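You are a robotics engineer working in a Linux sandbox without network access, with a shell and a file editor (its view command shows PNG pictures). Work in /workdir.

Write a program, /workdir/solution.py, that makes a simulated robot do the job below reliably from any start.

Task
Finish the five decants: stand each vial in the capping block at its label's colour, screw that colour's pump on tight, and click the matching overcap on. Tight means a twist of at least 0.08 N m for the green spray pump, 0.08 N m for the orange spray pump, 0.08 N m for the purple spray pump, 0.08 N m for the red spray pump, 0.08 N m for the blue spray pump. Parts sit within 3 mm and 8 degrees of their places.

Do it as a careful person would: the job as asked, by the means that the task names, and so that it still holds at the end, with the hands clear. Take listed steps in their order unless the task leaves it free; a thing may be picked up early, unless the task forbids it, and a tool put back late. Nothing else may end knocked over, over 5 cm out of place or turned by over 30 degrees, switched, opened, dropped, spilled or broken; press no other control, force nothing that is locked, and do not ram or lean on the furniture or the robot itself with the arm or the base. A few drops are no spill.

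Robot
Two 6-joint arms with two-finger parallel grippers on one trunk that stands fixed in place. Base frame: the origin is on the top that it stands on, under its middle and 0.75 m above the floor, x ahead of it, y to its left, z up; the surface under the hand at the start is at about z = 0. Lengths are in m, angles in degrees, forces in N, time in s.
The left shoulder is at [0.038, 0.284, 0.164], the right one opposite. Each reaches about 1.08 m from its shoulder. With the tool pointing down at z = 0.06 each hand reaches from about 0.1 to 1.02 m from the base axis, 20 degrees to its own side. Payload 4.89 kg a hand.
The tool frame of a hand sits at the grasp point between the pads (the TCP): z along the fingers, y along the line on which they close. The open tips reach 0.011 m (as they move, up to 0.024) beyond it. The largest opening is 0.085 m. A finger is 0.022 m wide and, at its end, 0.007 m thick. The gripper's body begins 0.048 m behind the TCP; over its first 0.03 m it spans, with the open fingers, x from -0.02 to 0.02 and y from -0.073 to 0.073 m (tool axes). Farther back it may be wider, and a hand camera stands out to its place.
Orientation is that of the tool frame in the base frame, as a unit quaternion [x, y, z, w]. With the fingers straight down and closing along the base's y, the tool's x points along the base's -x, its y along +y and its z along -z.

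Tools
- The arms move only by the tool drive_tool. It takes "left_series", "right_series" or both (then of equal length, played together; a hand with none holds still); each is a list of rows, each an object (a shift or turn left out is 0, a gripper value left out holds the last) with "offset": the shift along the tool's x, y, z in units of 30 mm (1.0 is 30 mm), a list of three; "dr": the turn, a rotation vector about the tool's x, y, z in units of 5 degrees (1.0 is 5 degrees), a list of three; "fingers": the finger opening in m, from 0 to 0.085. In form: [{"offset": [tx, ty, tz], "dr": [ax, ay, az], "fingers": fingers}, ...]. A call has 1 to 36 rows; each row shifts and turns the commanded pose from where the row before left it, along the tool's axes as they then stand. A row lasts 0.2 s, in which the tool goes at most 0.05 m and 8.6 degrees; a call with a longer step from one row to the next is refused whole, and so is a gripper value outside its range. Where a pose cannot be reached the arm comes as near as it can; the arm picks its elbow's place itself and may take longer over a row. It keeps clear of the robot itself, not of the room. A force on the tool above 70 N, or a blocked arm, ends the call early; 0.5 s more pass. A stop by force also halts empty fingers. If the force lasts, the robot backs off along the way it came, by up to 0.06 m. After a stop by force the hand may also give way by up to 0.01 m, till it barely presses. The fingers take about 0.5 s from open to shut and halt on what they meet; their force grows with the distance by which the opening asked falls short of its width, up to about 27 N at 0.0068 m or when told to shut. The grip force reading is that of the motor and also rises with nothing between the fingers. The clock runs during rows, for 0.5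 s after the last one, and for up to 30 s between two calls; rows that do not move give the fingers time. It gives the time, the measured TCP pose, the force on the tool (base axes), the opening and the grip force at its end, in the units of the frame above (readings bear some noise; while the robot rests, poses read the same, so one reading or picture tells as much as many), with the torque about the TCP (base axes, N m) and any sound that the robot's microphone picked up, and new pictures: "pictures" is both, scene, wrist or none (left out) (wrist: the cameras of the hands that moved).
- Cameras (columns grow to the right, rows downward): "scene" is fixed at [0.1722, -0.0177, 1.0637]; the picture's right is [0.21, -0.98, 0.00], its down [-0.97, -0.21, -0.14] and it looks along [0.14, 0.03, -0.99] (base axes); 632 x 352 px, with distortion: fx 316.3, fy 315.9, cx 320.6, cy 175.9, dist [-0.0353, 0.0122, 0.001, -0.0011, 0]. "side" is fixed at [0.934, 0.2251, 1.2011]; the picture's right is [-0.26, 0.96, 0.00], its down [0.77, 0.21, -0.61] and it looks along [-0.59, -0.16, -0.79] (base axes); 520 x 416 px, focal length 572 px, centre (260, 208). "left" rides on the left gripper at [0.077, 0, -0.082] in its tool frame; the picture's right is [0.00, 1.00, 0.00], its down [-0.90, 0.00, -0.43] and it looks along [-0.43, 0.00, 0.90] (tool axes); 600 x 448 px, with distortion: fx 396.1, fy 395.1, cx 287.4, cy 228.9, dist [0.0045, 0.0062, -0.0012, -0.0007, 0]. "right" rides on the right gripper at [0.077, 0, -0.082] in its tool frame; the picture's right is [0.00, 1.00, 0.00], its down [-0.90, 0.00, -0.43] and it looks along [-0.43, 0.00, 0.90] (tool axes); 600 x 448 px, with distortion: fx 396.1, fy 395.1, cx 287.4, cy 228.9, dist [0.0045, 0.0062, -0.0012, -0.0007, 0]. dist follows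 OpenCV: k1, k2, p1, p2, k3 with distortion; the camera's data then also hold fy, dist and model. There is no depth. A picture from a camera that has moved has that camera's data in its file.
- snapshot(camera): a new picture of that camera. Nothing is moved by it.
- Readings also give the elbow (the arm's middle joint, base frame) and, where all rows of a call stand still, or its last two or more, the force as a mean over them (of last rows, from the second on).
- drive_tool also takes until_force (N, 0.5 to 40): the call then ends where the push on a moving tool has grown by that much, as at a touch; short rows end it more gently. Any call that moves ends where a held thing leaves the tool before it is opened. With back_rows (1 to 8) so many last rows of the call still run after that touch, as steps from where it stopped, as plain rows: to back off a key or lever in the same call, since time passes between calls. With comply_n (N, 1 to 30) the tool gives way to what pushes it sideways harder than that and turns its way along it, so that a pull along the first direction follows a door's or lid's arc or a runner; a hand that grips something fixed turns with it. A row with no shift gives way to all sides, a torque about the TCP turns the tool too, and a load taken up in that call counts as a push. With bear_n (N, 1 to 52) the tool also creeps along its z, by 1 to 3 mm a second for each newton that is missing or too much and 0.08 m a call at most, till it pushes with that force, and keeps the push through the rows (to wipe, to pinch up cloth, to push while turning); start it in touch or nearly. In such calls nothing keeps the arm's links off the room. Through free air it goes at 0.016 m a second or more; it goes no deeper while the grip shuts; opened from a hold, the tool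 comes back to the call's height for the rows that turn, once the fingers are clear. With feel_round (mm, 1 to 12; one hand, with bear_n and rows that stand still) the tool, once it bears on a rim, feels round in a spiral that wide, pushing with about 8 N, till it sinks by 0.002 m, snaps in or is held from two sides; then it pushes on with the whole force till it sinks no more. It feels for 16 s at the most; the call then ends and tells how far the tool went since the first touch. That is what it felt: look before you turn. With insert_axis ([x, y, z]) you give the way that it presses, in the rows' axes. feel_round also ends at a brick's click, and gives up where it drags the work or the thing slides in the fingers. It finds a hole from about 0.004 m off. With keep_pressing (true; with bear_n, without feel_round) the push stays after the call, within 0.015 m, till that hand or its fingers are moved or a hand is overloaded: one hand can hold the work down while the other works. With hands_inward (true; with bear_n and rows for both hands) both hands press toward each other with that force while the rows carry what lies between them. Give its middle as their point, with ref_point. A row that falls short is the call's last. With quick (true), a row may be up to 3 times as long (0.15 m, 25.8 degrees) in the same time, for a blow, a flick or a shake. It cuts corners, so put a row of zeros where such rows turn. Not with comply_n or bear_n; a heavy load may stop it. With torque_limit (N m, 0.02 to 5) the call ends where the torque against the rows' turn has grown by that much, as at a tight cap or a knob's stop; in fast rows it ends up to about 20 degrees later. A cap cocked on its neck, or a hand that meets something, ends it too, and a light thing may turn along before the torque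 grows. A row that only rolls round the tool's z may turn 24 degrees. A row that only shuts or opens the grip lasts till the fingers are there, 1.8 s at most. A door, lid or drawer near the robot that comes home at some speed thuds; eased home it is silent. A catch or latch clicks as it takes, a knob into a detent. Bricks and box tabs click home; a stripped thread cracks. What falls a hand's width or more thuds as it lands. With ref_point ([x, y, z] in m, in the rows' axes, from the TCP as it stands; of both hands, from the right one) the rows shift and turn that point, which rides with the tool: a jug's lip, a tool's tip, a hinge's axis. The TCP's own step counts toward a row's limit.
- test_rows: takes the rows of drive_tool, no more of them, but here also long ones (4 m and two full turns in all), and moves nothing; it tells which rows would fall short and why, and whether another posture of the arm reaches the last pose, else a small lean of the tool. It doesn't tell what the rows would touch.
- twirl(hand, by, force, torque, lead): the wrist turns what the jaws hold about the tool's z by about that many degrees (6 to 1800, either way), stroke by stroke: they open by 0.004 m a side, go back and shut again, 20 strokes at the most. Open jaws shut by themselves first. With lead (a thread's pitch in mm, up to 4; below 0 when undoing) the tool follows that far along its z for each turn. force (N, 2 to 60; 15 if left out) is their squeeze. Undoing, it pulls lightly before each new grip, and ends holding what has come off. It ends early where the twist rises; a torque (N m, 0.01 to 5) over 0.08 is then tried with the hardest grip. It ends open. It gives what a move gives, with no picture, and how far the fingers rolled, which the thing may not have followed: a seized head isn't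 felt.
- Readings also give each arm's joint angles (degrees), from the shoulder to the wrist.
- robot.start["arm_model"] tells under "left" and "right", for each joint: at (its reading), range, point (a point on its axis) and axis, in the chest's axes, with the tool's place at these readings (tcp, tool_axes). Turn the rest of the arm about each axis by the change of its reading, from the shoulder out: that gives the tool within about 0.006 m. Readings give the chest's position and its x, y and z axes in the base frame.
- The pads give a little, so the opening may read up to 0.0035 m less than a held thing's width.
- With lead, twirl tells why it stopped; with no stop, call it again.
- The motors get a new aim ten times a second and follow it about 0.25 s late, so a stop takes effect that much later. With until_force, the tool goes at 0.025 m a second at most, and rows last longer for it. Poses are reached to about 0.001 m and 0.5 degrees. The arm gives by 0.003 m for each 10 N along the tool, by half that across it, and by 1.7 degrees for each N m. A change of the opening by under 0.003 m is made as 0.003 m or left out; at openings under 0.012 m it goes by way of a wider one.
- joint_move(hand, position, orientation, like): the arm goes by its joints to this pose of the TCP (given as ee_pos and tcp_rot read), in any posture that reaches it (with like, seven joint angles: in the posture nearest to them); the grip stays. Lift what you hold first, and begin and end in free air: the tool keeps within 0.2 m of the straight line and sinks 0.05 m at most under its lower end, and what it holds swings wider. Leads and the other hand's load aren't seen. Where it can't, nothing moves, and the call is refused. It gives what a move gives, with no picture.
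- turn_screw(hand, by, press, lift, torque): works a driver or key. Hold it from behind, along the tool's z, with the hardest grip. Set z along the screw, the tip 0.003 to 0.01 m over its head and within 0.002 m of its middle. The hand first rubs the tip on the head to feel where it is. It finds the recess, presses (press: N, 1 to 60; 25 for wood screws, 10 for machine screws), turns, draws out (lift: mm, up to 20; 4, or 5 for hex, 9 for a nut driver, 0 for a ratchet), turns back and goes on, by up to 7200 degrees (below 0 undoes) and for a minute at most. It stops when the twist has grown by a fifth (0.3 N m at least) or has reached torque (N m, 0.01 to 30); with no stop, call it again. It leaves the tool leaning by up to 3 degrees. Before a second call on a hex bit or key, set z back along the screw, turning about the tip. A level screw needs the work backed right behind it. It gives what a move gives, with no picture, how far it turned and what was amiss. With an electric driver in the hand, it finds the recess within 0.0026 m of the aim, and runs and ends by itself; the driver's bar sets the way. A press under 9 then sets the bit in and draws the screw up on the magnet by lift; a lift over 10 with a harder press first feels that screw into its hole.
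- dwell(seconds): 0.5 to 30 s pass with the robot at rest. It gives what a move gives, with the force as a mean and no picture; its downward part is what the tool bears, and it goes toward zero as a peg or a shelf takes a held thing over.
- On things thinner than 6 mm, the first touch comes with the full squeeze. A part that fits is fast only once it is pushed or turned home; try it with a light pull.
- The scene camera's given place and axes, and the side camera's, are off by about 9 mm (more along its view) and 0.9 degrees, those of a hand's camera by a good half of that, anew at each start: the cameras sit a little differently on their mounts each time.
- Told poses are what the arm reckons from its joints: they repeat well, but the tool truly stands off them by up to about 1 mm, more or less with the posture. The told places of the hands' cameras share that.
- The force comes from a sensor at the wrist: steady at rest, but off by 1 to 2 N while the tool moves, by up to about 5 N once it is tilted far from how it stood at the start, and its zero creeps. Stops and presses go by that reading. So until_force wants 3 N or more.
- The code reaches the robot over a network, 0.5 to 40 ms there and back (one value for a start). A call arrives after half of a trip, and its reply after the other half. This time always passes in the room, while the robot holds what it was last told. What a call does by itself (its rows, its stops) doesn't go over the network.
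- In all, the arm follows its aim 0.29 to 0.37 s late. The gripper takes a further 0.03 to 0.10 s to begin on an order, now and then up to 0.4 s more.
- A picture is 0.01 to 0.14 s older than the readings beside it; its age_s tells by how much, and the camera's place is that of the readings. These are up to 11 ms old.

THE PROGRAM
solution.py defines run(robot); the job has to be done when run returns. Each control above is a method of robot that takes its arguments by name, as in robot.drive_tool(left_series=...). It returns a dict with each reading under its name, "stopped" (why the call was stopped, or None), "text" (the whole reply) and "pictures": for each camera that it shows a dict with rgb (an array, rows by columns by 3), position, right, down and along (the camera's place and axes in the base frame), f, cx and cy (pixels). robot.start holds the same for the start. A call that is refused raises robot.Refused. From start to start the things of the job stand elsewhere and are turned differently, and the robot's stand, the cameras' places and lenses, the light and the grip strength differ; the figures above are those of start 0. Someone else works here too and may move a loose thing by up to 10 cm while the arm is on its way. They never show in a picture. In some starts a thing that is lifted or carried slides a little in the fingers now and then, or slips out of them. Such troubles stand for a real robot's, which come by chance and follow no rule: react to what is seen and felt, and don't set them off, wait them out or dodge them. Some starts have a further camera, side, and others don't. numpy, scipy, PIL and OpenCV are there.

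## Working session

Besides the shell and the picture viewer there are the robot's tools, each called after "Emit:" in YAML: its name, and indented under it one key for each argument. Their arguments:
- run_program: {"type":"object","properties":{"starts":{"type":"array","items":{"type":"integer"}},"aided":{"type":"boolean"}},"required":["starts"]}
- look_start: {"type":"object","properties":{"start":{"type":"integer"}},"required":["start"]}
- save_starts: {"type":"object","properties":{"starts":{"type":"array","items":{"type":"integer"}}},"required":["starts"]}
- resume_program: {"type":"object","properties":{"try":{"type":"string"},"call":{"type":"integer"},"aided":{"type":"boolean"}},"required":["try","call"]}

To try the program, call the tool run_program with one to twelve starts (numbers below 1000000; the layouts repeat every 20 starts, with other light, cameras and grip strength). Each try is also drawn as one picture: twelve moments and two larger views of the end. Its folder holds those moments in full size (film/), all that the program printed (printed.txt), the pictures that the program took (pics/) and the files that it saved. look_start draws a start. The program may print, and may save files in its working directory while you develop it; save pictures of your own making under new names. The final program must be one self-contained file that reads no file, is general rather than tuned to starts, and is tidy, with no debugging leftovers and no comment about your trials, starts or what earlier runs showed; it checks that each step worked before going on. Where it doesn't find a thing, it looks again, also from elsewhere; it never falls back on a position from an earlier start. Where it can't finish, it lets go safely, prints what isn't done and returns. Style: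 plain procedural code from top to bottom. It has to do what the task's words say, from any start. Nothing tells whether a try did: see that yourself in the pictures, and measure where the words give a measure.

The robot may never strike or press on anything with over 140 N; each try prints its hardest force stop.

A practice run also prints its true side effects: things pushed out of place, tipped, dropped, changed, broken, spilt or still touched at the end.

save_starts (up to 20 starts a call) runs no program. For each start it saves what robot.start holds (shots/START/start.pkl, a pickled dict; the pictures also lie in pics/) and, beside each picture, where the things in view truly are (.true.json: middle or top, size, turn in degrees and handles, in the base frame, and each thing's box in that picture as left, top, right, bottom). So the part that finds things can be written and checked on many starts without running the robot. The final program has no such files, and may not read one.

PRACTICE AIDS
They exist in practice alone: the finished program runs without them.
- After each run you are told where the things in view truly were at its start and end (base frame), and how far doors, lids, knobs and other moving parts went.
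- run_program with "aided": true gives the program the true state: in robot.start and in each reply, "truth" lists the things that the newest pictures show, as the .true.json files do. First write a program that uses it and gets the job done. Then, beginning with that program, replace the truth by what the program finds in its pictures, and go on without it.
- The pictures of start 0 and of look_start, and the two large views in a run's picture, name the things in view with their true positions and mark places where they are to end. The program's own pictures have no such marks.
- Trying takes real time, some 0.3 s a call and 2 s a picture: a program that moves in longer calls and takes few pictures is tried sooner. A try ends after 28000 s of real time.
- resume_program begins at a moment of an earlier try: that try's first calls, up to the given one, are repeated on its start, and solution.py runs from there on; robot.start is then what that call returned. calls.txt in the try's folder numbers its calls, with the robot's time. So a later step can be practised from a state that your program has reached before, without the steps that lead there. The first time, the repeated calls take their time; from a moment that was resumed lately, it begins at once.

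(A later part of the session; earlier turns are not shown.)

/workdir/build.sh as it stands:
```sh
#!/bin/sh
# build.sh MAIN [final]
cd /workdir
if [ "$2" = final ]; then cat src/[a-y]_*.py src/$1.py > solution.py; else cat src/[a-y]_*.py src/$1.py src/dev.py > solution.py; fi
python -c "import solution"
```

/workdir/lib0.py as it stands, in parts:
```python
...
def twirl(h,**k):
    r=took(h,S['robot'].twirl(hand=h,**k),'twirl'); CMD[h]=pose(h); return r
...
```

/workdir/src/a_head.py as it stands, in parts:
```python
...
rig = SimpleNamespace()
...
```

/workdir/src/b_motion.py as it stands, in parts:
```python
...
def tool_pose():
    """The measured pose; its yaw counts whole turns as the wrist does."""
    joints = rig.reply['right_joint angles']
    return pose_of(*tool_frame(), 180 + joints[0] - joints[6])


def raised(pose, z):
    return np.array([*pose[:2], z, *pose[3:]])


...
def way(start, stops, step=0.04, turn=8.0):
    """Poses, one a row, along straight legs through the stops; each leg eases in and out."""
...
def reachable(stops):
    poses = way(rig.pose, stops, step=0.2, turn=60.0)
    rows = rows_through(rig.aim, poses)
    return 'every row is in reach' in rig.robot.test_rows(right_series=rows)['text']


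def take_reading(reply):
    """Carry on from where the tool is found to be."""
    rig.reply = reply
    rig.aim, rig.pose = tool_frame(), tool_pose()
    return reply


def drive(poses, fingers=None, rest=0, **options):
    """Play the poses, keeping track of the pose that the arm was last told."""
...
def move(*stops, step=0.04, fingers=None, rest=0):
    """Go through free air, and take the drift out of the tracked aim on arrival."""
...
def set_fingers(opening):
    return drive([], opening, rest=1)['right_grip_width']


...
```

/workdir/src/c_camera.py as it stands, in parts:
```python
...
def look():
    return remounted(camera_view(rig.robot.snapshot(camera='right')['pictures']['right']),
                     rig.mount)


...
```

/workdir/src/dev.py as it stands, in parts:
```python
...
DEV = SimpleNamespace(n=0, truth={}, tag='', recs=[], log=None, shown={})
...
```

View /workdir/v/a.png

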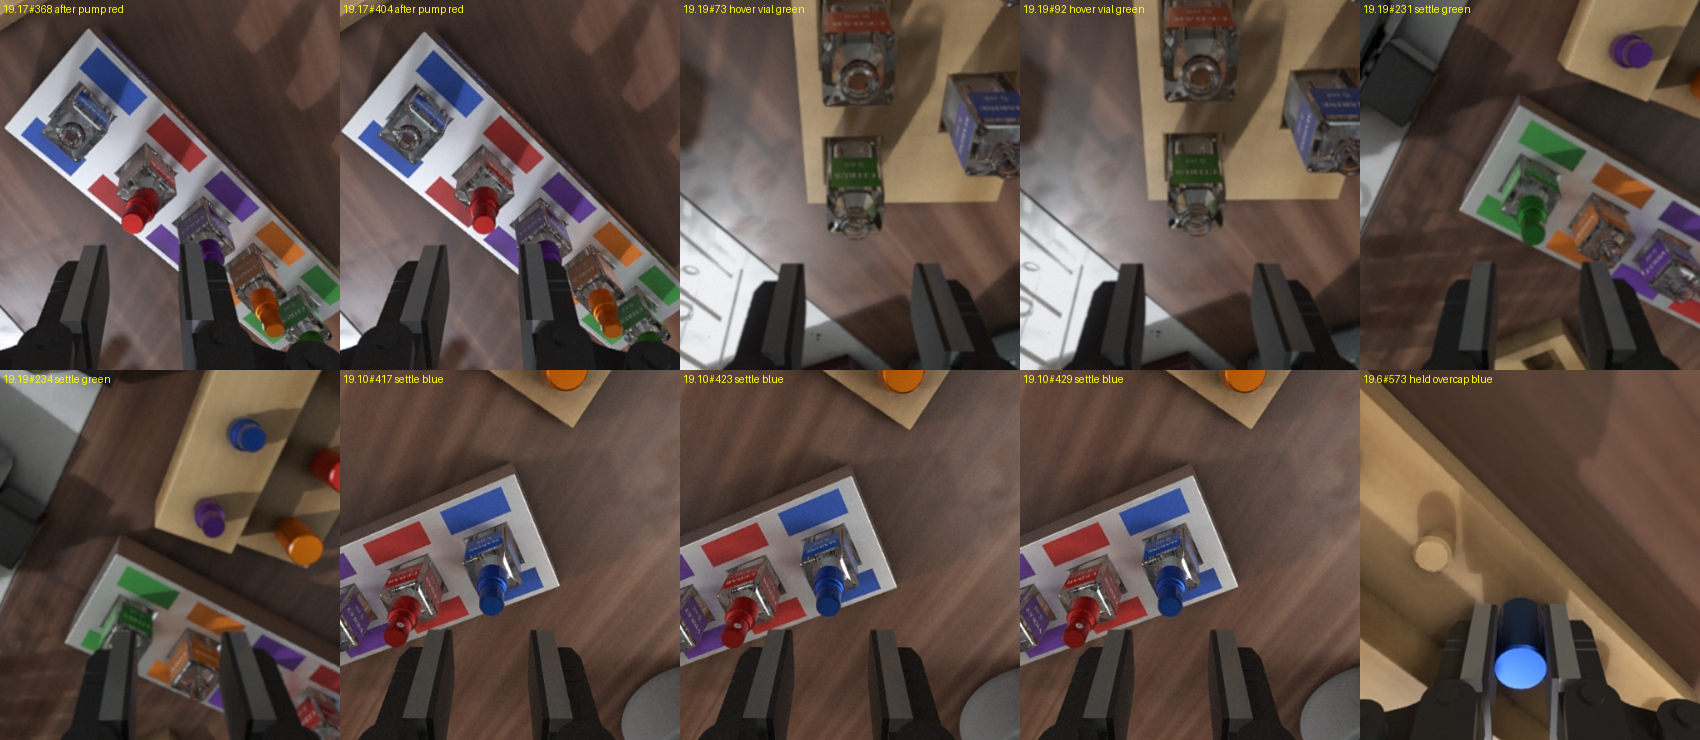

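```bash
cd /workdir && cat > src/z_exp.py <<'E'


def run(robot):
    rig.robot = robot; take_reading(robot.start)
    base = rig.pose.copy(); base[3] = 300; base[4:] = 0
    print('dwell', [robot.dwell(seconds=0.5)['right_wrist_torque'][2] for _ in range(8)])
    print('rest', [drive([], rest=1)['right_wrist_torque'][2] for _ in range(8)])
    for sign, limits in ((-1, (0.1, 0.12, 0.14, 0.16, 0.18, 0.2, 0.25)), (1, (0.05, 0.07, 0.09, 0.11, 0.13, 0.15, 0.18))):
        out = []
        for limit in limits:
            set_fingers(0.021); move(base); set_fingers(0.0)
            r = drive(way(rig.pose, [base + [0, 0, 0, 28 * sign, 0, 0]], turn=4.0), torque_limit=limit)
            out.append((limit, bool(r['stopped']), round(rig.pose[3] - 300), r['right_wrist_torque'][2], r['right_gripper_force']))
            if sign > 0 and not r['stopped']: break
        print(out)
    set_fingers(0.021); move(base); 
    print(robot.twirl(hand='right', by=120, force=15, torque=0.14, lead=1.5)['text'].split('\n')[-1][:400])
    take_reading(robot.dwell(seconds=0.5)); move(raised(rig.pose, 0.17))
    for x, y in ((0.206, -0.286), (0.19, -0.26)):
      for tilt in (0, 8, 15, -15):
        ok = []
        for yaw in range(30, 391, 30):
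            pose = np.array([x, y, 0.052, yaw, tilt, 0])
            mid = np.array([0.3, -0.2, 0.2, yaw, tilt, 0])
            if reachable([mid, raised(pose, 0.165), pose]): ok.append(yaw)
        print(x, y, tilt, ok)
E
./build.sh z_exp; grep -m3 "would meet" runs/019_start10/log.txt | cut -c1-100; sed -n '225,229p' runs/019_start17/calls.txt
```

```text
#50 test right hand would fall short: row 5, 6 (row 5: the arm would meet the other arm; short by 0.
#51 test right hand would fall short: row 7, 8 (row 7: the arm would meet the other arm; short by 0.
#52 test right hand would fall short: row 6 (row 6: the arm would meet the other arm; short by 0.026
225 305.2 s drive_tool
226 306.8 s drive_tool
227 307.9 s drive_tool
228 312.0 s drive_tool
229 313.1 s drive_tool
```

Emit:
resume_program:
  try: "019_start17"
  call: 227

```text
start 17: the program ran to its end; ended at 424 s after 177 calls; force stops 0; side effects: none; picture: runs/020_start17/film.png
truly, at the start (base frame, m): capping block middle [0.208, 0.072, 0.016], turned -73.0 degrees; citrus decant vial middle [0.317, 0.354, 0.034], turned -93.0 degrees; amber decant vial middle [0.196, 0.267, 0.028], turned -80.0 degrees; violet decant vial middle [0.311, 0.247, 0.034], turned -93.0 degrees; cedar decant vial middle [0.314, 0.3, 0.034], turned -93.0 degrees; marine decant vial middle [0.267, 0.33, 0.034], turned -93.0 degrees; green spray pump middle [0.242, -0.154, 0.036], turned -90.0 degrees; green overcap middle [0.192, -0.191, 0.034], turned -90.0 degrees; orange spray pump middle [0.242, -0.228, 0.036], turned -90.0 degrees; orange overcap middle [0.192, -0.08, 0.034], turned -90.0 degrees; purple spray pump middle [0.242, -0.08, 0.036], turned -90.0 degrees; purple overcap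 middle [0.192, -0.228, 0.034], turned -90.0 degrees; red spray pump middle [0.242, -0.191, 0.036], turned -90.0 degrees; red overcap middle [0.192, -0.117, 0.034], turned -90.0 degrees; blue spray pump middle [0.242, -0.117, 0.036], turned -90.0 degrees; blue overcap middle [0.192, -0.154, 0.034], turned -90.0 degrees
truly, at the end (base frame, m): capping block middle [0.209, 0.071, 0.016], turned -73.0 degrees; citrus decant vial middle [0.183, 0.153, 0.04], turned -163.0 degrees; amber decant vial middle [0.196, 0.112, 0.04], turned -72.0 degrees; violet decant vial middle [0.209, 0.072, 0.04], turned 17.0 degrees; cedar decant vial middle [0.221, 0.031, 0.04], turned 17.0 degrees; marine decant vial middle [0.234, -0.01, 0.04], turned -72.0 degrees; green spray pump middle [0.183, 0.153, 0.056], turned -73.0 degrees; green overcap middle [0.192, -0.191, 0.034], turned -90.0 degrees; orange spray pump middle [0.242, -0.228, 0.036], turned -90.0 degrees; orange overcap middle [0.192, -0.08, 0.034], turned -90.0 degrees; purple spray pump middle [0.242, -0.08, 0.036], turned -90.0 degrees; purple overcap middle [0.192, -0.228, 0.034], turned -90.0 degrees; red spray pump middle [0.242, -0.191, 0.036], turned -90.0 degrees; red overcap middle [0.192, -0.117, 0.034], turned -90.0 degrees; blue spray pump middle [0.242, -0.117, 0.036], turned -90.0 degrees; blue overcap middle [0.192, -0.154, 0.034], turned -90.0 degrees
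dwell [0.01, 0.01, 0.0, 0.01, 0.01, 0.01, 0.01, 0.01]
rest [0.01, 0.01, 0.01, 0.0, 0.0, 0.01, 0.01, 0.01]
[(0.1, True, -23, -0.02, 23.8), (0.12, True, -1, -0.01, 23.4), (0.14, True, -26, -0.01, 23.9), (0.16, False, -28, 0.14, 23.5), (0.18, False, -28, 0.12, 23.8), (0.2, False, -28, 0.13, 23.7), (0.25, False, -28, 0.14, 23.5)]
[(0.05, True, 9, -0.01, 23.7), (0.07, True, 5, 0.01, 24.4), (0.09, True, 15, -0.01, 23.1), (0.11, True, 16, 0.0, 23.8), (0.13, True, 18, 0.0, 24.0), (0.15, False, 28, -0.07, 23.9)]
stopped: the twist at the wrist rose to the torque asked for
0.206 -0.286 0 []
0.206 -0.286 8 [210, 240]
0.206 -0.286 15 [210, 240, 270]
0.206 -0.286 -15 [30, 60, 90, 330]
0.19 -0.26 0 []
0.19 -0.26 8 [240, 270]
0.19 -0.26 15 [210, 240, 270, 300]
0.19 -0.26 -15 [30, 60, 90, 120, 330, 360]
```

```bash
cd /workdir && cat > src/z_exp.py <<'E'


def run(robot):
    rig.robot = robot; take_reading(robot.start); rig.mount = np.zeros(6)
    base = rig.pose.copy(); base[4:] = 0; base[2] -= 0.0008
    def show():
        look(); T = DEV.truth
        return '%.0f p%.0f v%.0f b%.0f T%.0f w%.1f' % (300 - tool_pose()[3], T['green spray pump']['yaw'], T['citrus decant vial']['yaw'], T['capping block']['yaw'], 100 * rig.reply['right_wrist_torque'][2], rig.reply['right_grip_width'] * 1e3)
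    drive([], rest=2); out = [show()]
    move(base - [0, 0, 0, 72, 0, 0]); out.append(show())
    for k in range(18):
        drive([rig.pose - [0, 0, 0, 4, 0, 0]], rest=1); out.append(show())
    set_fingers(0.021); out.append(show())
    print(' | '.join(out))
E
./build.sh z_exp
```

```text
(no output)
```

Emit:
resume_program:
  try: "019_start17"
  call: 222
  aided: true

```text
start 17: the program ran to its end; ended at 325 s after 42 calls; force stops 0; side effects: none; picture: runs/021_start17/film.png
truly, at the start (base frame, m): capping block middle [0.208, 0.072, 0.016], turned -73.0 degrees; citrus decant vial middle [0.317, 0.354, 0.034], turned -93.0 degrees; amber decant vial middle [0.196, 0.267, 0.028], turned -80.0 degrees; violet decant vial middle [0.311, 0.247, 0.034], turned -93.0 degrees; cedar decant vial middle [0.314, 0.3, 0.034], turned -93.0 degrees; marine decant vial middle [0.267, 0.33, 0.034], turned -93.0 degrees; green spray pump middle [0.242, -0.154, 0.036], turned -90.0 degrees; green overcap middle [0.192, -0.191, 0.034], turned -90.0 degrees; orange spray pump middle [0.242, -0.228, 0.036], turned -90.0 degrees; orange overcap middle [0.192, -0.08, 0.034], turned -90.0 degrees; purple spray pump middle [0.242, -0.08, 0.036], turned -90.0 degrees; purple overcap middle [0.192, -0.228, 0.034], turned -90.0 degrees; red spray pump middle [0.242, -0.191, 0.036], turned -90.0 degrees; red overcap middle [0.192, -0.117, 0.034], turned -90.0 degrees; blue spray pump middle [0.242, -0.117, 0.036], turned -90.0 degrees; blue overcap middle [0.192, -0.154, 0.034], turned -90.0 degrees
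truly, at the end (base frame, m): capping block middle [0.209, 0.071, 0.016], turned -73.0 degrees; citrus decant vial middle [0.183, 0.153, 0.04], turned -166.0 degrees; amber decant vial middle [0.196, 0.112, 0.04], turned -72.0 degrees; violet decant vial middle [0.209, 0.072, 0.04], turned 17.0 degrees; cedar decant vial middle [0.221, 0.031, 0.04], turned 17.0 degrees; marine decant vial middle [0.234, -0.01, 0.04], turned -72.0 degrees; green spray pump middle [0.183, 0.153, 0.056], turned -75.0 degrees; green overcap middle [0.192, -0.191, 0.034], turned -90.0 degrees; orange spray pump middle [0.242, -0.228, 0.036], turned -90.0 degrees; orange overcap middle [0.192, -0.08, 0.034], turned -90.0 degrees; purple spray pump middle [0.242, -0.08, 0.036], turned -90.0 degrees; purple overcap middle [0.192, -0.228, 0.034], turned -90.0 degrees; red spray pump middle [0.242, -0.191, 0.036], turned -90.0 degrees; red overcap middle [0.192, -0.117, 0.034], turned -90.0 degrees; blue spray pump middle [0.242, -0.117, 0.036], turned -90.0 degrees; blue overcap middle [0.192, -0.154, 0.034], turned -90.0 degrees
0 p30 v-166 b-73 T-1 w13.2 | 72 p-41 v-166 b-73 T-1 w13.2 | 76 p-45 v-166 b-73 T1 w13.2 | 80 p-49 v-166 b-73 T1 w13.2 | 84 p-54 v-166 b-73 T5 w13.2 | 88 p-57 v-166 b-73 T6 w13.2 | 92 p-61 v-166 b-73 T8 w13.2 | 96 p-61 v-166 b-73 T6 w13.2 | 100 p-61 v-166 b-73 T4 w13.2 | 104 p-61 v-166 b-73 T7 w12.8 | 108 p-62 v-166 b-73 T9 w12.8 | 112 p-65 v-166 b-73 T11 w12.8 | 116 p-68 v-166 b-73 T13 w13.2 | 120 p-70 v-166 b-73 T15 w13.2 | 124 p-74 v-166 b-73 T15 w13.2 | 128 p-76 v-166 b-73 T15 w13.2 | 132 p-76 v-166 b-73 T12 w13.2 | 136 p-76 v-166 b-73 T10 w13.2 | 140 p-76 v-166 b-73 T7 w13.2 | 144 p-76 v-166 b-73 T4 w13.2 | 144 p-75 v-166 b-73 T-1 w21.1
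```

```bash
cd /workdir && cat build.sh && wc -l src/*.py && cat src/a_head.py src/b_motion.py
```

```text
#!/bin/sh
# build.sh MAIN [final]
cd /workdir
if [ "$2" = final ]; then cat src/[a-y]_*.py src/$1.py > solution.py; else cat src/[a-y]_*.py src/$1.py src/dev.py > solution.py; fi
python -c "import solution"
   61 src/a_head.py
  149 src/b_motion.py
  105 src/c_camera.py
  180 src/d_block.py
   48 src/dev.py
  128 src/e_parts.py
  111 src/f_find.py
  252 src/g_hand.py
   95 src/h_cap.py
  147 src/z_aided.py
   14 src/z_exp.py
   41 src/z_main.py
 1331 total
"""Finish five decants: vials into the capping block, pumps screwed tight, overcaps clicked on.

The right hand does the work and finds everything with its own camera; the left arm is folded
out of its way. A pose is [x, y, z, yaw, tilt, roll]: yaw is the heading of the tool's x axis (the
camera's side) and a negative tilt leans the hand toward that side.
"""
from itertools import combinations
from types import SimpleNamespace

import cv2
import numpy as np
from scipy.optimize import least_squares
from scipy.spatial.transform import Rotation

COLOURS = ('green', 'orange', 'purple', 'red', 'blue')
# Each colour is a region bounded by lines p * log(R/G) + q * log(G/B) > r.
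COLOUR_BOUNDS = {'green': ((-0.95, 0.3, 0.14), (0, 1, 0.15)),
                 'orange': ((0, 1, 0.55), (1, 0, 0.33), (-0.65, 0.75, 0.05)),
                 'purple': ((0, -1, 0.1), (1, 0, 0.13), (-0.4, -0.9, 0.0)),
                 'red': ((1, 0, 0.52), (0.55, -0.83, 0.0), (0, 1, -0.12)),
                 'blue': ((0, -1, 0.12), (-1, 0, -0.11))}

# The parts, measured up from a vial's foot, a pump's collar and an overcap's rim.
VIAL_HALF, VIAL_HEIGHT = 0.0105, 0.055
LABEL = (0.0091, 0.0243, 0.0436)  # half width, lower and upper edge
SECTIONS = {'pump': ((0.0064, 0.0, 0.0102), (0.0055, 0.0102, 0.0145), (0.0046, 0.0145, 0.024)),
            'overcap': ((0.0079, 0.0, 0.0262), (0.0072, 0.0262, 0.027))}  # radius, from, to

REST_LEVELS = {'vial': (0.0, 0.006, 0.012), 'pump': (0.040,), 'overcap': (0.020,)}
RADIUS = {'vial': 0.013, 'pump': 0.0064, 'overcap': 0.0079}
# How each is taken: height of the pinch on it, tilt of the hand and opening of the fingers.
GRASPS = {'vial': (0.0385, -15, 0.034), 'pump': (0.0142, 0, 0.025), 'overcap': (0.020, 0, 0.027)}
# The level at which each sits in its decant, and how far above a seat it is clear of it.
SEAT_LEVEL = {'vial': 0.012, 'pump': 0.0617, 'overcap': 0.060}
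ENTRY = {'vial': 0.028, 'pump': 0.044, 'overcap': 0.032}
SEAT_TOLERANCE = {'vial': 0.004, 'pump': 0.003, 'overcap': 0.013}
TIGHT, WELL_TIGHT = 0.08, 0.135
SURVEY_SIGHT = {'vial': (-32, 0.27), 'pump': (-8, 0.27), 'overcap': (-8, 0.27)}  # tilt, distance

# The capping block: a row of pockets with a coloured patch on either side of each.
BLOCK_TOP, POCKET_FLOOR, PITCH = 0.032, 0.012, 0.043
PATCH_OFFSET, PATCH_HALF = 0.0225, (0.016, 0.00625)

CAMERA_MOUNT = np.array([0.077, 0.0, -0.082])
# Place along the block, yaw, tilt and distance of each view that the camera is calibrated from.
CALIBRATION_VIEWS = ((-0.07, 130, 0, 0.24), (0.08, 170, -10, 0.25), (-0.08, 200, 10, 0.22),
                     (0.08, 240, 10, 0.21), (-0.08, 270, -10, 0.23), (0.07, 310, 0, 0.21),
                     (-0.06, 360, 8, 0.23), (0.0, 270, 0, 0.21))
TRAVEL_Z = 0.165
FINGERTIPS, PINCH = 0.0234, 0.012
# The low outer corners of the camera and of the gripper's body, in the tool frame.
HAND_CORNERS = np.array([[0.102, 0.025, -0.057], [0.102, -0.025, -0.057]]
                        + [[x, y, -0.06] for x in (-0.02, 0.02) for y in (-0.07, 0.07)])
UP = np.array([0.0, 0.0, 1.0])

rig = SimpleNamespace()


class Trouble(Exception):
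    """A step did not come off."""


# ---------------------------------------------------------------- moving

def attitude(pose):
    return Rotation.from_euler('ZYX', [pose[3], -pose[4], 180 + pose[5]], degrees=True)


def upright(yaw):
    return Rotation.from_euler('z', yaw, degrees=True)


def wrap(angle, period=360):
    return (angle + period / 2) % period - period / 2


def heading(yaw):
    return np.array([np.cos(np.radians(yaw)), np.sin(np.radians(yaw)), 0.0])


def tool_frame(hand='right'):
    return np.array(rig.reply[hand + '_ee_pos']), Rotation.from_quat(rig.reply[hand + '_tcp_rot'])


def pose_of(place, turn, yaw):
    """The pose of a tool frame, its yaw counted as near to the given one as it can be."""
    spin, pitch, roll = turn.as_euler('ZYX', degrees=True)
    return np.array([*place, yaw + wrap(spin - yaw), -pitch, wrap(roll - 180)])


def tool_pose():
    """The measured pose; its yaw counts whole turns as the wrist does."""
    joints = rig.reply['right_joint angles']
    return pose_of(*tool_frame(), 180 + joints[0] - joints[6])


def raised(pose, z):
    return np.array([*pose[:2], z, *pose[3:]])


def shifted(pose, shift):
    return np.array([*pose[:3] + shift, *pose[3:]])


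def way(start, stops, step=0.04, turn=8.0):
    """Poses, one a row, along straight legs through the stops; each leg eases in and out."""
    poses = []
    for stop in stops:
        leg = np.asarray(stop, float) - start
        size = max(np.linalg.norm(leg[:3]) / step, np.linalg.norm(leg[3:]) / turn)
        count = int(np.ceil(size)) + (size > 1)
        shares = np.ones(max(count, 1))
        shares[[0, -1]] = 0.5
        poses += [start + leg * share for share in np.cumsum(shares) / shares.sum()]
        start = start + leg
    return poses


def rows_through(frame, poses):
    place, turn = frame
    rows = []
    for pose in poses:
        next_place, next_turn = pose[:3], attitude(pose)
        rows.append({'offset': (turn.inv().apply(next_place - place) / 0.03).tolist(),
                     'dr': ((turn.inv() * next_turn).as_rotvec(degrees=True) / 5).tolist()})
        place, turn = next_place, next_turn
    return rows


def reachable(stops):
    poses = way(rig.pose, stops, step=0.2, turn=60.0)
    rows = rows_through(rig.aim, poses)
    return 'every row is in reach' in rig.robot.test_rows(right_series=rows)['text']


def take_reading(reply):
    """Carry on from where the tool is found to be."""
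    rig.reply = reply
    rig.aim, rig.pose = tool_frame(), tool_pose()
    return reply


def drive(poses, fingers=None, rest=0, **options):
    """Play the poses, keeping track of the pose that the arm was last told."""
    rows = rows_through(rig.aim, poses) + [{} for _ in range(rest)]
    if fingers is not None:
        rows[0]['fingers'] = fingers
    for first in range(0, len(rows), 36):
        rig.reply = rig.robot.drive_tool(right_series=rows[first:first + 36], **options)
        if rig.reply['stopped'] or 'out of reach' in rig.reply['text'] or 'bear_n' in options:
            return take_reading(rig.reply)
    if poses:
        rig.pose = np.array(poses[-1])
        rig.aim = rig.pose[:3], attitude(rig.pose)
    return rig.reply


def move(*stops, step=0.04, fingers=None, rest=0):
    """Go through free air, and take the drift out of the tracked aim on arrival."""
    reply = drive(way(rig.pose, stops, step), fingers, rest)
    place, turn = tool_frame()
    if reply['stopped'] or np.linalg.norm(place - stops[-1][:3]) > 0.006:
        take_reading(reply)
        raise Trouble('the hand did not get through: %s' % (reply['stopped'] or 'out of reach'))
    slack = (rig.aim[1].inv() * turn).as_rotvec()
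    rig.aim = (rig.aim[0] + 0.2 * (place - rig.aim[0]),
               rig.aim[1] * Rotation.from_rotvec(0.2 * slack))


def route(goal):
    """Stops that lead to the goal over the top of everything, or None."""
    for height in (TRAVEL_Z, TRAVEL_Z + 0.07):
        here = raised(rig.pose, max(height, rig.pose[2]))
        there = raised(goal, max(height, goal[2]))
        detour = (here + there) / 2
        detour[0], detour[2] = max(detour[0], 0.27), max(detour[2], 0.22)
        for stops in ([here, there, goal], [here, detour, there, goal]):
            if reachable(stops):
                return stops
    return None


def travel(goal, fingers=None):
    stops = route(goal)
    if stops is None:
        raise Trouble('no way to %s' % np.round(goal, 3))
    move(*stops, fingers=fingers, rest=1)


def set_fingers(opening):
    return drive([], opening, rest=1)['right_grip_width']


def creep(goal, force, step=0.004):
    """Go straight to the goal or to a touch; tells whether it touched."""
    reply = drive(way(rig.pose, [goal], step), until_force=force)
    if reply['stopped'] and 'left the tool' in reply['stopped']:
        raise Trouble('it slipped out of the fingers')
    return bool(reply['stopped'])


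def make_room():
    """Raise both hands over the clutter and fold the left arm up and away."""
    move(raised(rig.pose, max(rig.pose[2], 0.33)))
    start = np.array([*rig.reply['left_ee_pos'], 180, 0, 0])
    stops = [raised(start, 0.42), [0.5, 0.25, 0.45, 180, 0, 0], [0.33, 0.15, 0.70, 155, -80, 0]]
    rows = rows_through(tool_frame('left'), way(start, stops))
    for first in range(0, len(rows), 36):
        rig.reply = rig.robot.drive_tool(left_series=rows[first:first + 36])
```

```bash
cd /workdir && cat src/c_camera.py src/d_block.py
```

```text
# ---------------------------------------------------------------- the hand camera

def camera_view(picture):
    """A picture with the camera's nominal place and axes at that moment."""
    left, _, right = np.linalg.svd(np.stack([picture[k] for k in ('right', 'down', 'along')], 1))
    place, turn = tool_frame()
    lens = np.array([[picture['f'], 0, picture['cx']],
                     [0, picture.get('fy', picture['f']), picture['cy']], [0, 0, 1]])
    return SimpleNamespace(rgb=np.asarray(picture['rgb'], 'f4'), colours={}, lens=lens,
                           dist=np.array(picture.get('dist', np.zeros(5)), float),
                           place=place + turn.apply(CAMERA_MOUNT), axes=left @ right,
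                           tcp=place, turn=turn)


def remounted(view, mount):
    """The view with the camera shifted and turned on its mount."""
    return SimpleNamespace(**{**vars(view), 'place': view.place + view.axes @ mount[:3],
                              'axes': view.axes @ cv2.Rodrigues(mount[3:6])[0]})


def look():
    return remounted(camera_view(rig.robot.snapshot(camera='right')['pictures']['right']),
                     rig.mount)


def viewpoint(target, yaw, tilt, distance):
    """The pose from which the camera sees the target just above the fingers."""
    pose = np.array([0, 0, 0, yaw, tilt, 0], float)
    sight = np.array([-0.30, 0, 0.954])
    pose[:3] = target - attitude(pose).apply(CAMERA_MOUNT + distance * sight)
    return pose


def project(view, points):
    local = (points - view.place) @ view.axes
    x, y = (local[..., i] / np.maximum(local[..., 2], 1e-3) for i in (0, 1))
    k1, k2, p1, p2 = view.dist[:4]
    r2 = np.minimum(x * x + y * y, 2.0)
    gain = 1 + k1 * r2 + k2 * r2 * r2
    bent = np.stack([x * gain + 2 * p1 * x * y + p2 * (r2 + 2 * x * x),
                     y * gain + 2 * p2 * x * y + p1 * (r2 + 2 * y * y)], -1)
    return bent * view.lens.diagonal()[:2] + view.lens[:2, 2]


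def on_level(view, pixels, z):
    """Where the rays through these pixels meet the level z."""
    flat = cv2.undistortPoints(np.array(pixels, float).reshape(-1, 1, 2), view.lens, view.dist)
    rays = np.c_[flat[:, 0], np.ones(len(flat))] @ view.axes.T
    return view.place + rays * (z - view.place[2]) / np.minimum(rays[:, 2:], -0.05)


def sample(image, pixels):
    grid = pixels.reshape(len(pixels), -1, 2).astype('f4')
    values = cv2.remap(image, grid, None, cv2.INTER_LINEAR, borderMode=cv2.BORDER_REPLICATE)
    return values.reshape(pixels.shape[:-1] + image.shape[2:])


def in_frame(view, pixels, margin=6):
    size = np.array(view.rgb.shape[1::-1])
    return ((pixels > margin) & (pixels < size - margin)).all(-1)


def tints(rgb):
    logs = np.log(rgb + 6)
    return logs[..., :2] - logs[..., 1:]


def evidence(view, colour):
    """How much each pixel looks like the colour, from -1 to 1."""
    if colour not in view.colours:
        tint = tints(cv2.GaussianBlur(view.rgb, (0, 0), 0.7)) - rig.cast
        margin = np.min([tint @ np.float32([p, q]) - r for p, q, r in COLOUR_BOUNDS[colour]], 0)
        view.colours[colour] = np.tanh(margin / 0.12).astype('f4')
    return view.colours[colour]


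def blobs(view, colour):
    mask = cv2.morphologyEx((evidence(view, colour) > 0).astype('u1'), cv2.MORPH_OPEN,
                            np.ones((3, 3), 'u1'))
    outlines = cv2.findContours(mask, cv2.RETR_EXTERNAL, cv2.CHAIN_APPROX_NONE)[0]
    return [outline[:, 0] for outline in outlines if cv2.contourArea(outline) > 20]


def find_edges(view, colour, points, normals, tangents, reach):
    """Where the colour ends across each edge point: pixels, pixel normals and which are clear."""
    pixels = project(view, points)
    along = project(view, points + 1e-4 * tangents) - pixels
    along /= np.linalg.norm(along, axis=1, keepdims=True) + 1e-12
    across = along[:, ::-1] * [1, -1]
    across *= np.sign(((project(view, points + 1e-4 * normals) - pixels) * across).sum(1))[:, None]
    steps = np.arange(-reach - 2, reach + 2.01, 0.25)
    grid = (pixels[:, None, None] + steps[:, None, None] * across[:, None, None]
            + np.arange(-1, 2)[:, None] * along[:, None, None])
    shade = sample(view.rgb, grid).mean(2)
    likeness = sample(evidence(view, colour), grid).mean(2)
    gate = np.clip(0.2 + likeness[:, :-16] - likeness[:, 16:], 0, 1)
    change = np.linalg.norm(shade[:, 5:-11] - shade[:, 11:-5], axis=2) * gate
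    peak, strength = change.argmax(1), change.max(1)
    weight = np.clip(change - 0.5 * strength[:, None], 0, None)
    weight *= abs(np.arange(change.shape[1]) - peak[:, None]) < 8
    shift = weight @ steps[8:-8] / (weight.sum(1) + 1e-9)
    clear = (strength > 3) & in_frame(view, pixels) & (peak > 0) & (peak < change.shape[1] - 1)
    return pixels + shift[:, None] * across, across, clear


# ---------------------------------------------------------------- the capping block

def on_block(block, points):
    """Block coordinates to the base frame; a block is [x, y, z of its top, yaw]."""
    return upright(block[3]).apply(points) + block[:3]


def pocket(colour):
    return on_block(rig.block, [(rig.order.index(colour) - 2) * PITCH, 0, 0])


def patch_blobs(view):
    """Colour, pixel and place of whatever has a patch's colour and about its size."""
    found = []
    for colour in COLOURS:
        for outline in blobs(view, colour):
            flat = on_level(view, outline, BLOCK_TOP)[:, :2].astype('f4')
            middle, sides, _ = cv2.minAreaRect(flat * 1000)
            if 8 < min(sides) < 17 and 24 < max(sides) < 39:
                found.append((colour, np.array(middle) / 1000))
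    return found


def read_block(view):
    """The block's rough pose and the order of its colours, if all of it is in view."""
    found = patch_blobs(view)
    pockets = [(a[0], (a[1] + b[1]) / 2) for a, b in combinations(found, 2) if a[0] == b[0]
               and abs(np.linalg.norm(a[1] - b[1]) / (2 * PATCH_OFFSET) - 1) < 0.15]
    for (_, first), (_, last) in combinations(pockets, 2):
        if abs(np.linalg.norm(last - first) / (4 * PITCH) - 1) > 0.1:
            continue
        order = [colour for spot in np.linspace(first, last, 5) for colour, middle in pockets
                 if np.linalg.norm(middle - spot) < 0.008]
        if sorted(order) == sorted(COLOURS):
            yaw = np.degrees(np.arctan2(*(last - first)[::-1]))
            return np.array([*(first + last) / 2, BLOCK_TOP, yaw]), order
    return None


def patch_middles():
    return [(colour, np.array([(k - 2) * PITCH, side * PATCH_OFFSET, 0]))
            for k, colour in enumerate(rig.order) for side in (-1, 1)]


def spot_block(view):
    """The block's rough pose from any three or more of its patches, or None."""
    pairs = [(local, seen) for other, seen in patch_blobs(view)
             for colour, local in patch_middles() if other == colour]
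    if len(pairs) < 3:
        return None
    local = np.array([complex(*p[0][:2]) for p in pairs])
    seen = np.array([complex(*p[1]) for p in pairs])
    best = np.zeros(len(pairs), bool)
    for i, j in combinations(range(len(pairs)), 2):
        if local[i] != local[j]:
            spin = (seen[i] - seen[j]) / (local[i] - local[j])
            agree = abs(seen[i] + spin * (local - local[i]) - seen) < 0.005
            if abs(abs(spin) - 1) < 0.1 and agree.sum() > best.sum():
                best = agree
    if best.sum() < 3:
        return None
    local, seen = local[best], seen[best]
    spin = np.vdot(local - local.mean(), seen - seen.mean())
    middle = seen.mean() - spin / abs(spin) * local.mean()
    return np.array([middle.real, middle.imag, BLOCK_TOP, np.angle(spin, deg=True)])


def rectangle_edges(middle, axes, halves, counts):
    """Points along a rectangle's four edges, with their outward normals and tangents."""
    return [(middle + side * axes[i] * halves[i] + share * axes[1 - i] * halves[1 - i],
             side * axes[i], axes[1 - i])
            for i in (0, 1) for side in (-1, 1) for share in np.linspace(-0.75, 0.75, counts[i])]


def block_edges(view, block, reach):
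    """The patch edges that show in the view: block points, pixels and pixel normals."""
    turn = upright(block[3])
    found = []
    for colour, middle in patch_middles():
        points, normals, tangents = np.stack(rectangle_edges(middle, np.eye(3), PATCH_HALF, (3, 7)), 1)
        pixels, across, clear = find_edges(view, colour, on_block(block, points),
                                           turn.apply(normals), turn.apply(tangents), reach)
        found.append((points[clear], pixels[clear], across[clear]))
    return [np.concatenate(column) for column in zip(*found)]


def edge_errors(view, block, edges):
    points, pixels, across = edges
    return ((project(view, on_block(block, points)) - pixels) * across).sum(1)


def fit_block(view, block):
    """The block's pose refined on its patch edges, or None if too few of them agree."""
    for reach in (6, 3):
        edges = block_edges(view, block, reach)
        if len(edges[0]) < 20:
            return None
        fit = least_squares(lambda b: np.r_[edge_errors(view, b, edges), (b[2] - BLOCK_TOP) / 5e-4],
                            block, loss='cauchy', f_scale=0.5, x_scale=[1e-3, 1e-3, 1e-3, 1])
        block = fit.x
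    return block if (abs(fit.fun) < 0.7).sum() >= max(20, 0.55 * len(fit.fun)) else None


def block_in(view):
    """The block's pose in this view, wherever it may have got to, or None."""
    rough = spot_block(view)
    return fit_block(view, rig.block if rough is None else rough)


def solve_mount(views):
    """The camera's shift and turn on its mount that make the views agree on the block."""
    blocks = [spot_block(view) for view in views]
    blocks = [None if b is None else fit_loosely(v, b) for v, b in zip(views, blocks)]
    used = [(view, block) for view, block in zip(views, blocks) if block is not None]
    if len(used) < 4:
        return None
    edges = [block_edges(remounted(view, fit[:6]), fit[6:], 3) for view, fit in used]

    def errors(x):
        return np.concatenate([edge_errors(remounted(view, x[:6]), x[6:], found)
                               for (view, _), found in zip(used, edges)]
                              + [(x[8:9] - BLOCK_TOP) / 1e-4])

    fit = least_squares(errors, np.r_[np.zeros(6), used[-1][1][6:]], loss='soft_l1', f_scale=0.5,
                        x_scale=[1e-3] * 9 + [0.3])
    return fit.x if np.percentile(abs(fit.fun), 80) < 1.2 else None


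def fit_loosely(view, block):
    """Mount and block together from one view: enough to tell where its patch edges lie."""
    x = np.r_[np.zeros(6), block]
    for reach in (7, 4):
        edges = block_edges(remounted(view, x[:6]), x[6:], reach)
        if len(edges[0]) < 40:
            return None
        x = least_squares(lambda y: np.r_[edge_errors(remounted(view, y[:6]), y[6:], edges),
                                          y[:6] / 0.02, (y[8] - BLOCK_TOP) / 0.01],
                          x, loss='soft_l1', f_scale=0.5, x_scale=[1e-3] * 9 + [0.3]).x
    return x


def colour_cast(views):
    """The tint that the camera gives to the grey between the pockets."""
    grey = on_block(rig.block, [[x * PITCH, y, 0] for x in (-1.5, -0.5, 0.5, 1.5)
                                for y in (-0.02, 0, 0.02)])
    shades = np.concatenate([sample(view.rgb, project(view, grey))[in_frame(view, project(view, grey))]
                             for view in views])
    return np.median(tints(shades[np.argsort(shades.max(1))[:len(shades) // 2]]), 0)


def find_block():
    """Look along the desk from above until the whole block shows."""
    for distance in (0.34, 0.42):
        for y in (0.1, 0.0, 0.22, -0.12):
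            travel(viewpoint(np.array([0.22, y, BLOCK_TOP]), 180, 10, distance), fingers=0.085)
            found = read_block(look())
            if found:
                return found
    raise Trouble('the capping block is not to be seen')


def calibrate():
    """Find the block, and from all round it learn how the camera sits on its mount."""
    for _ in range(3):
        rig.mount, rig.cast = np.zeros(6), np.zeros(2, 'f4')
        rig.block, rig.order = find_block()
        views = []
        for along, yaw, tilt, distance in CALIBRATION_VIEWS:
            pose = viewpoint(on_block(rig.block, [along, 0, 0]), yaw, tilt, distance)
            if route(pose):
                travel(pose)
                views.append(look())
        solved = solve_mount(views)
        if solved is not None:
            rig.mount, rig.block = solved[:6], solved[6:]
            rig.cast = colour_cast([remounted(view, rig.mount) for view in views])
            return
    raise Trouble('the views of the capping block do not agree')
```

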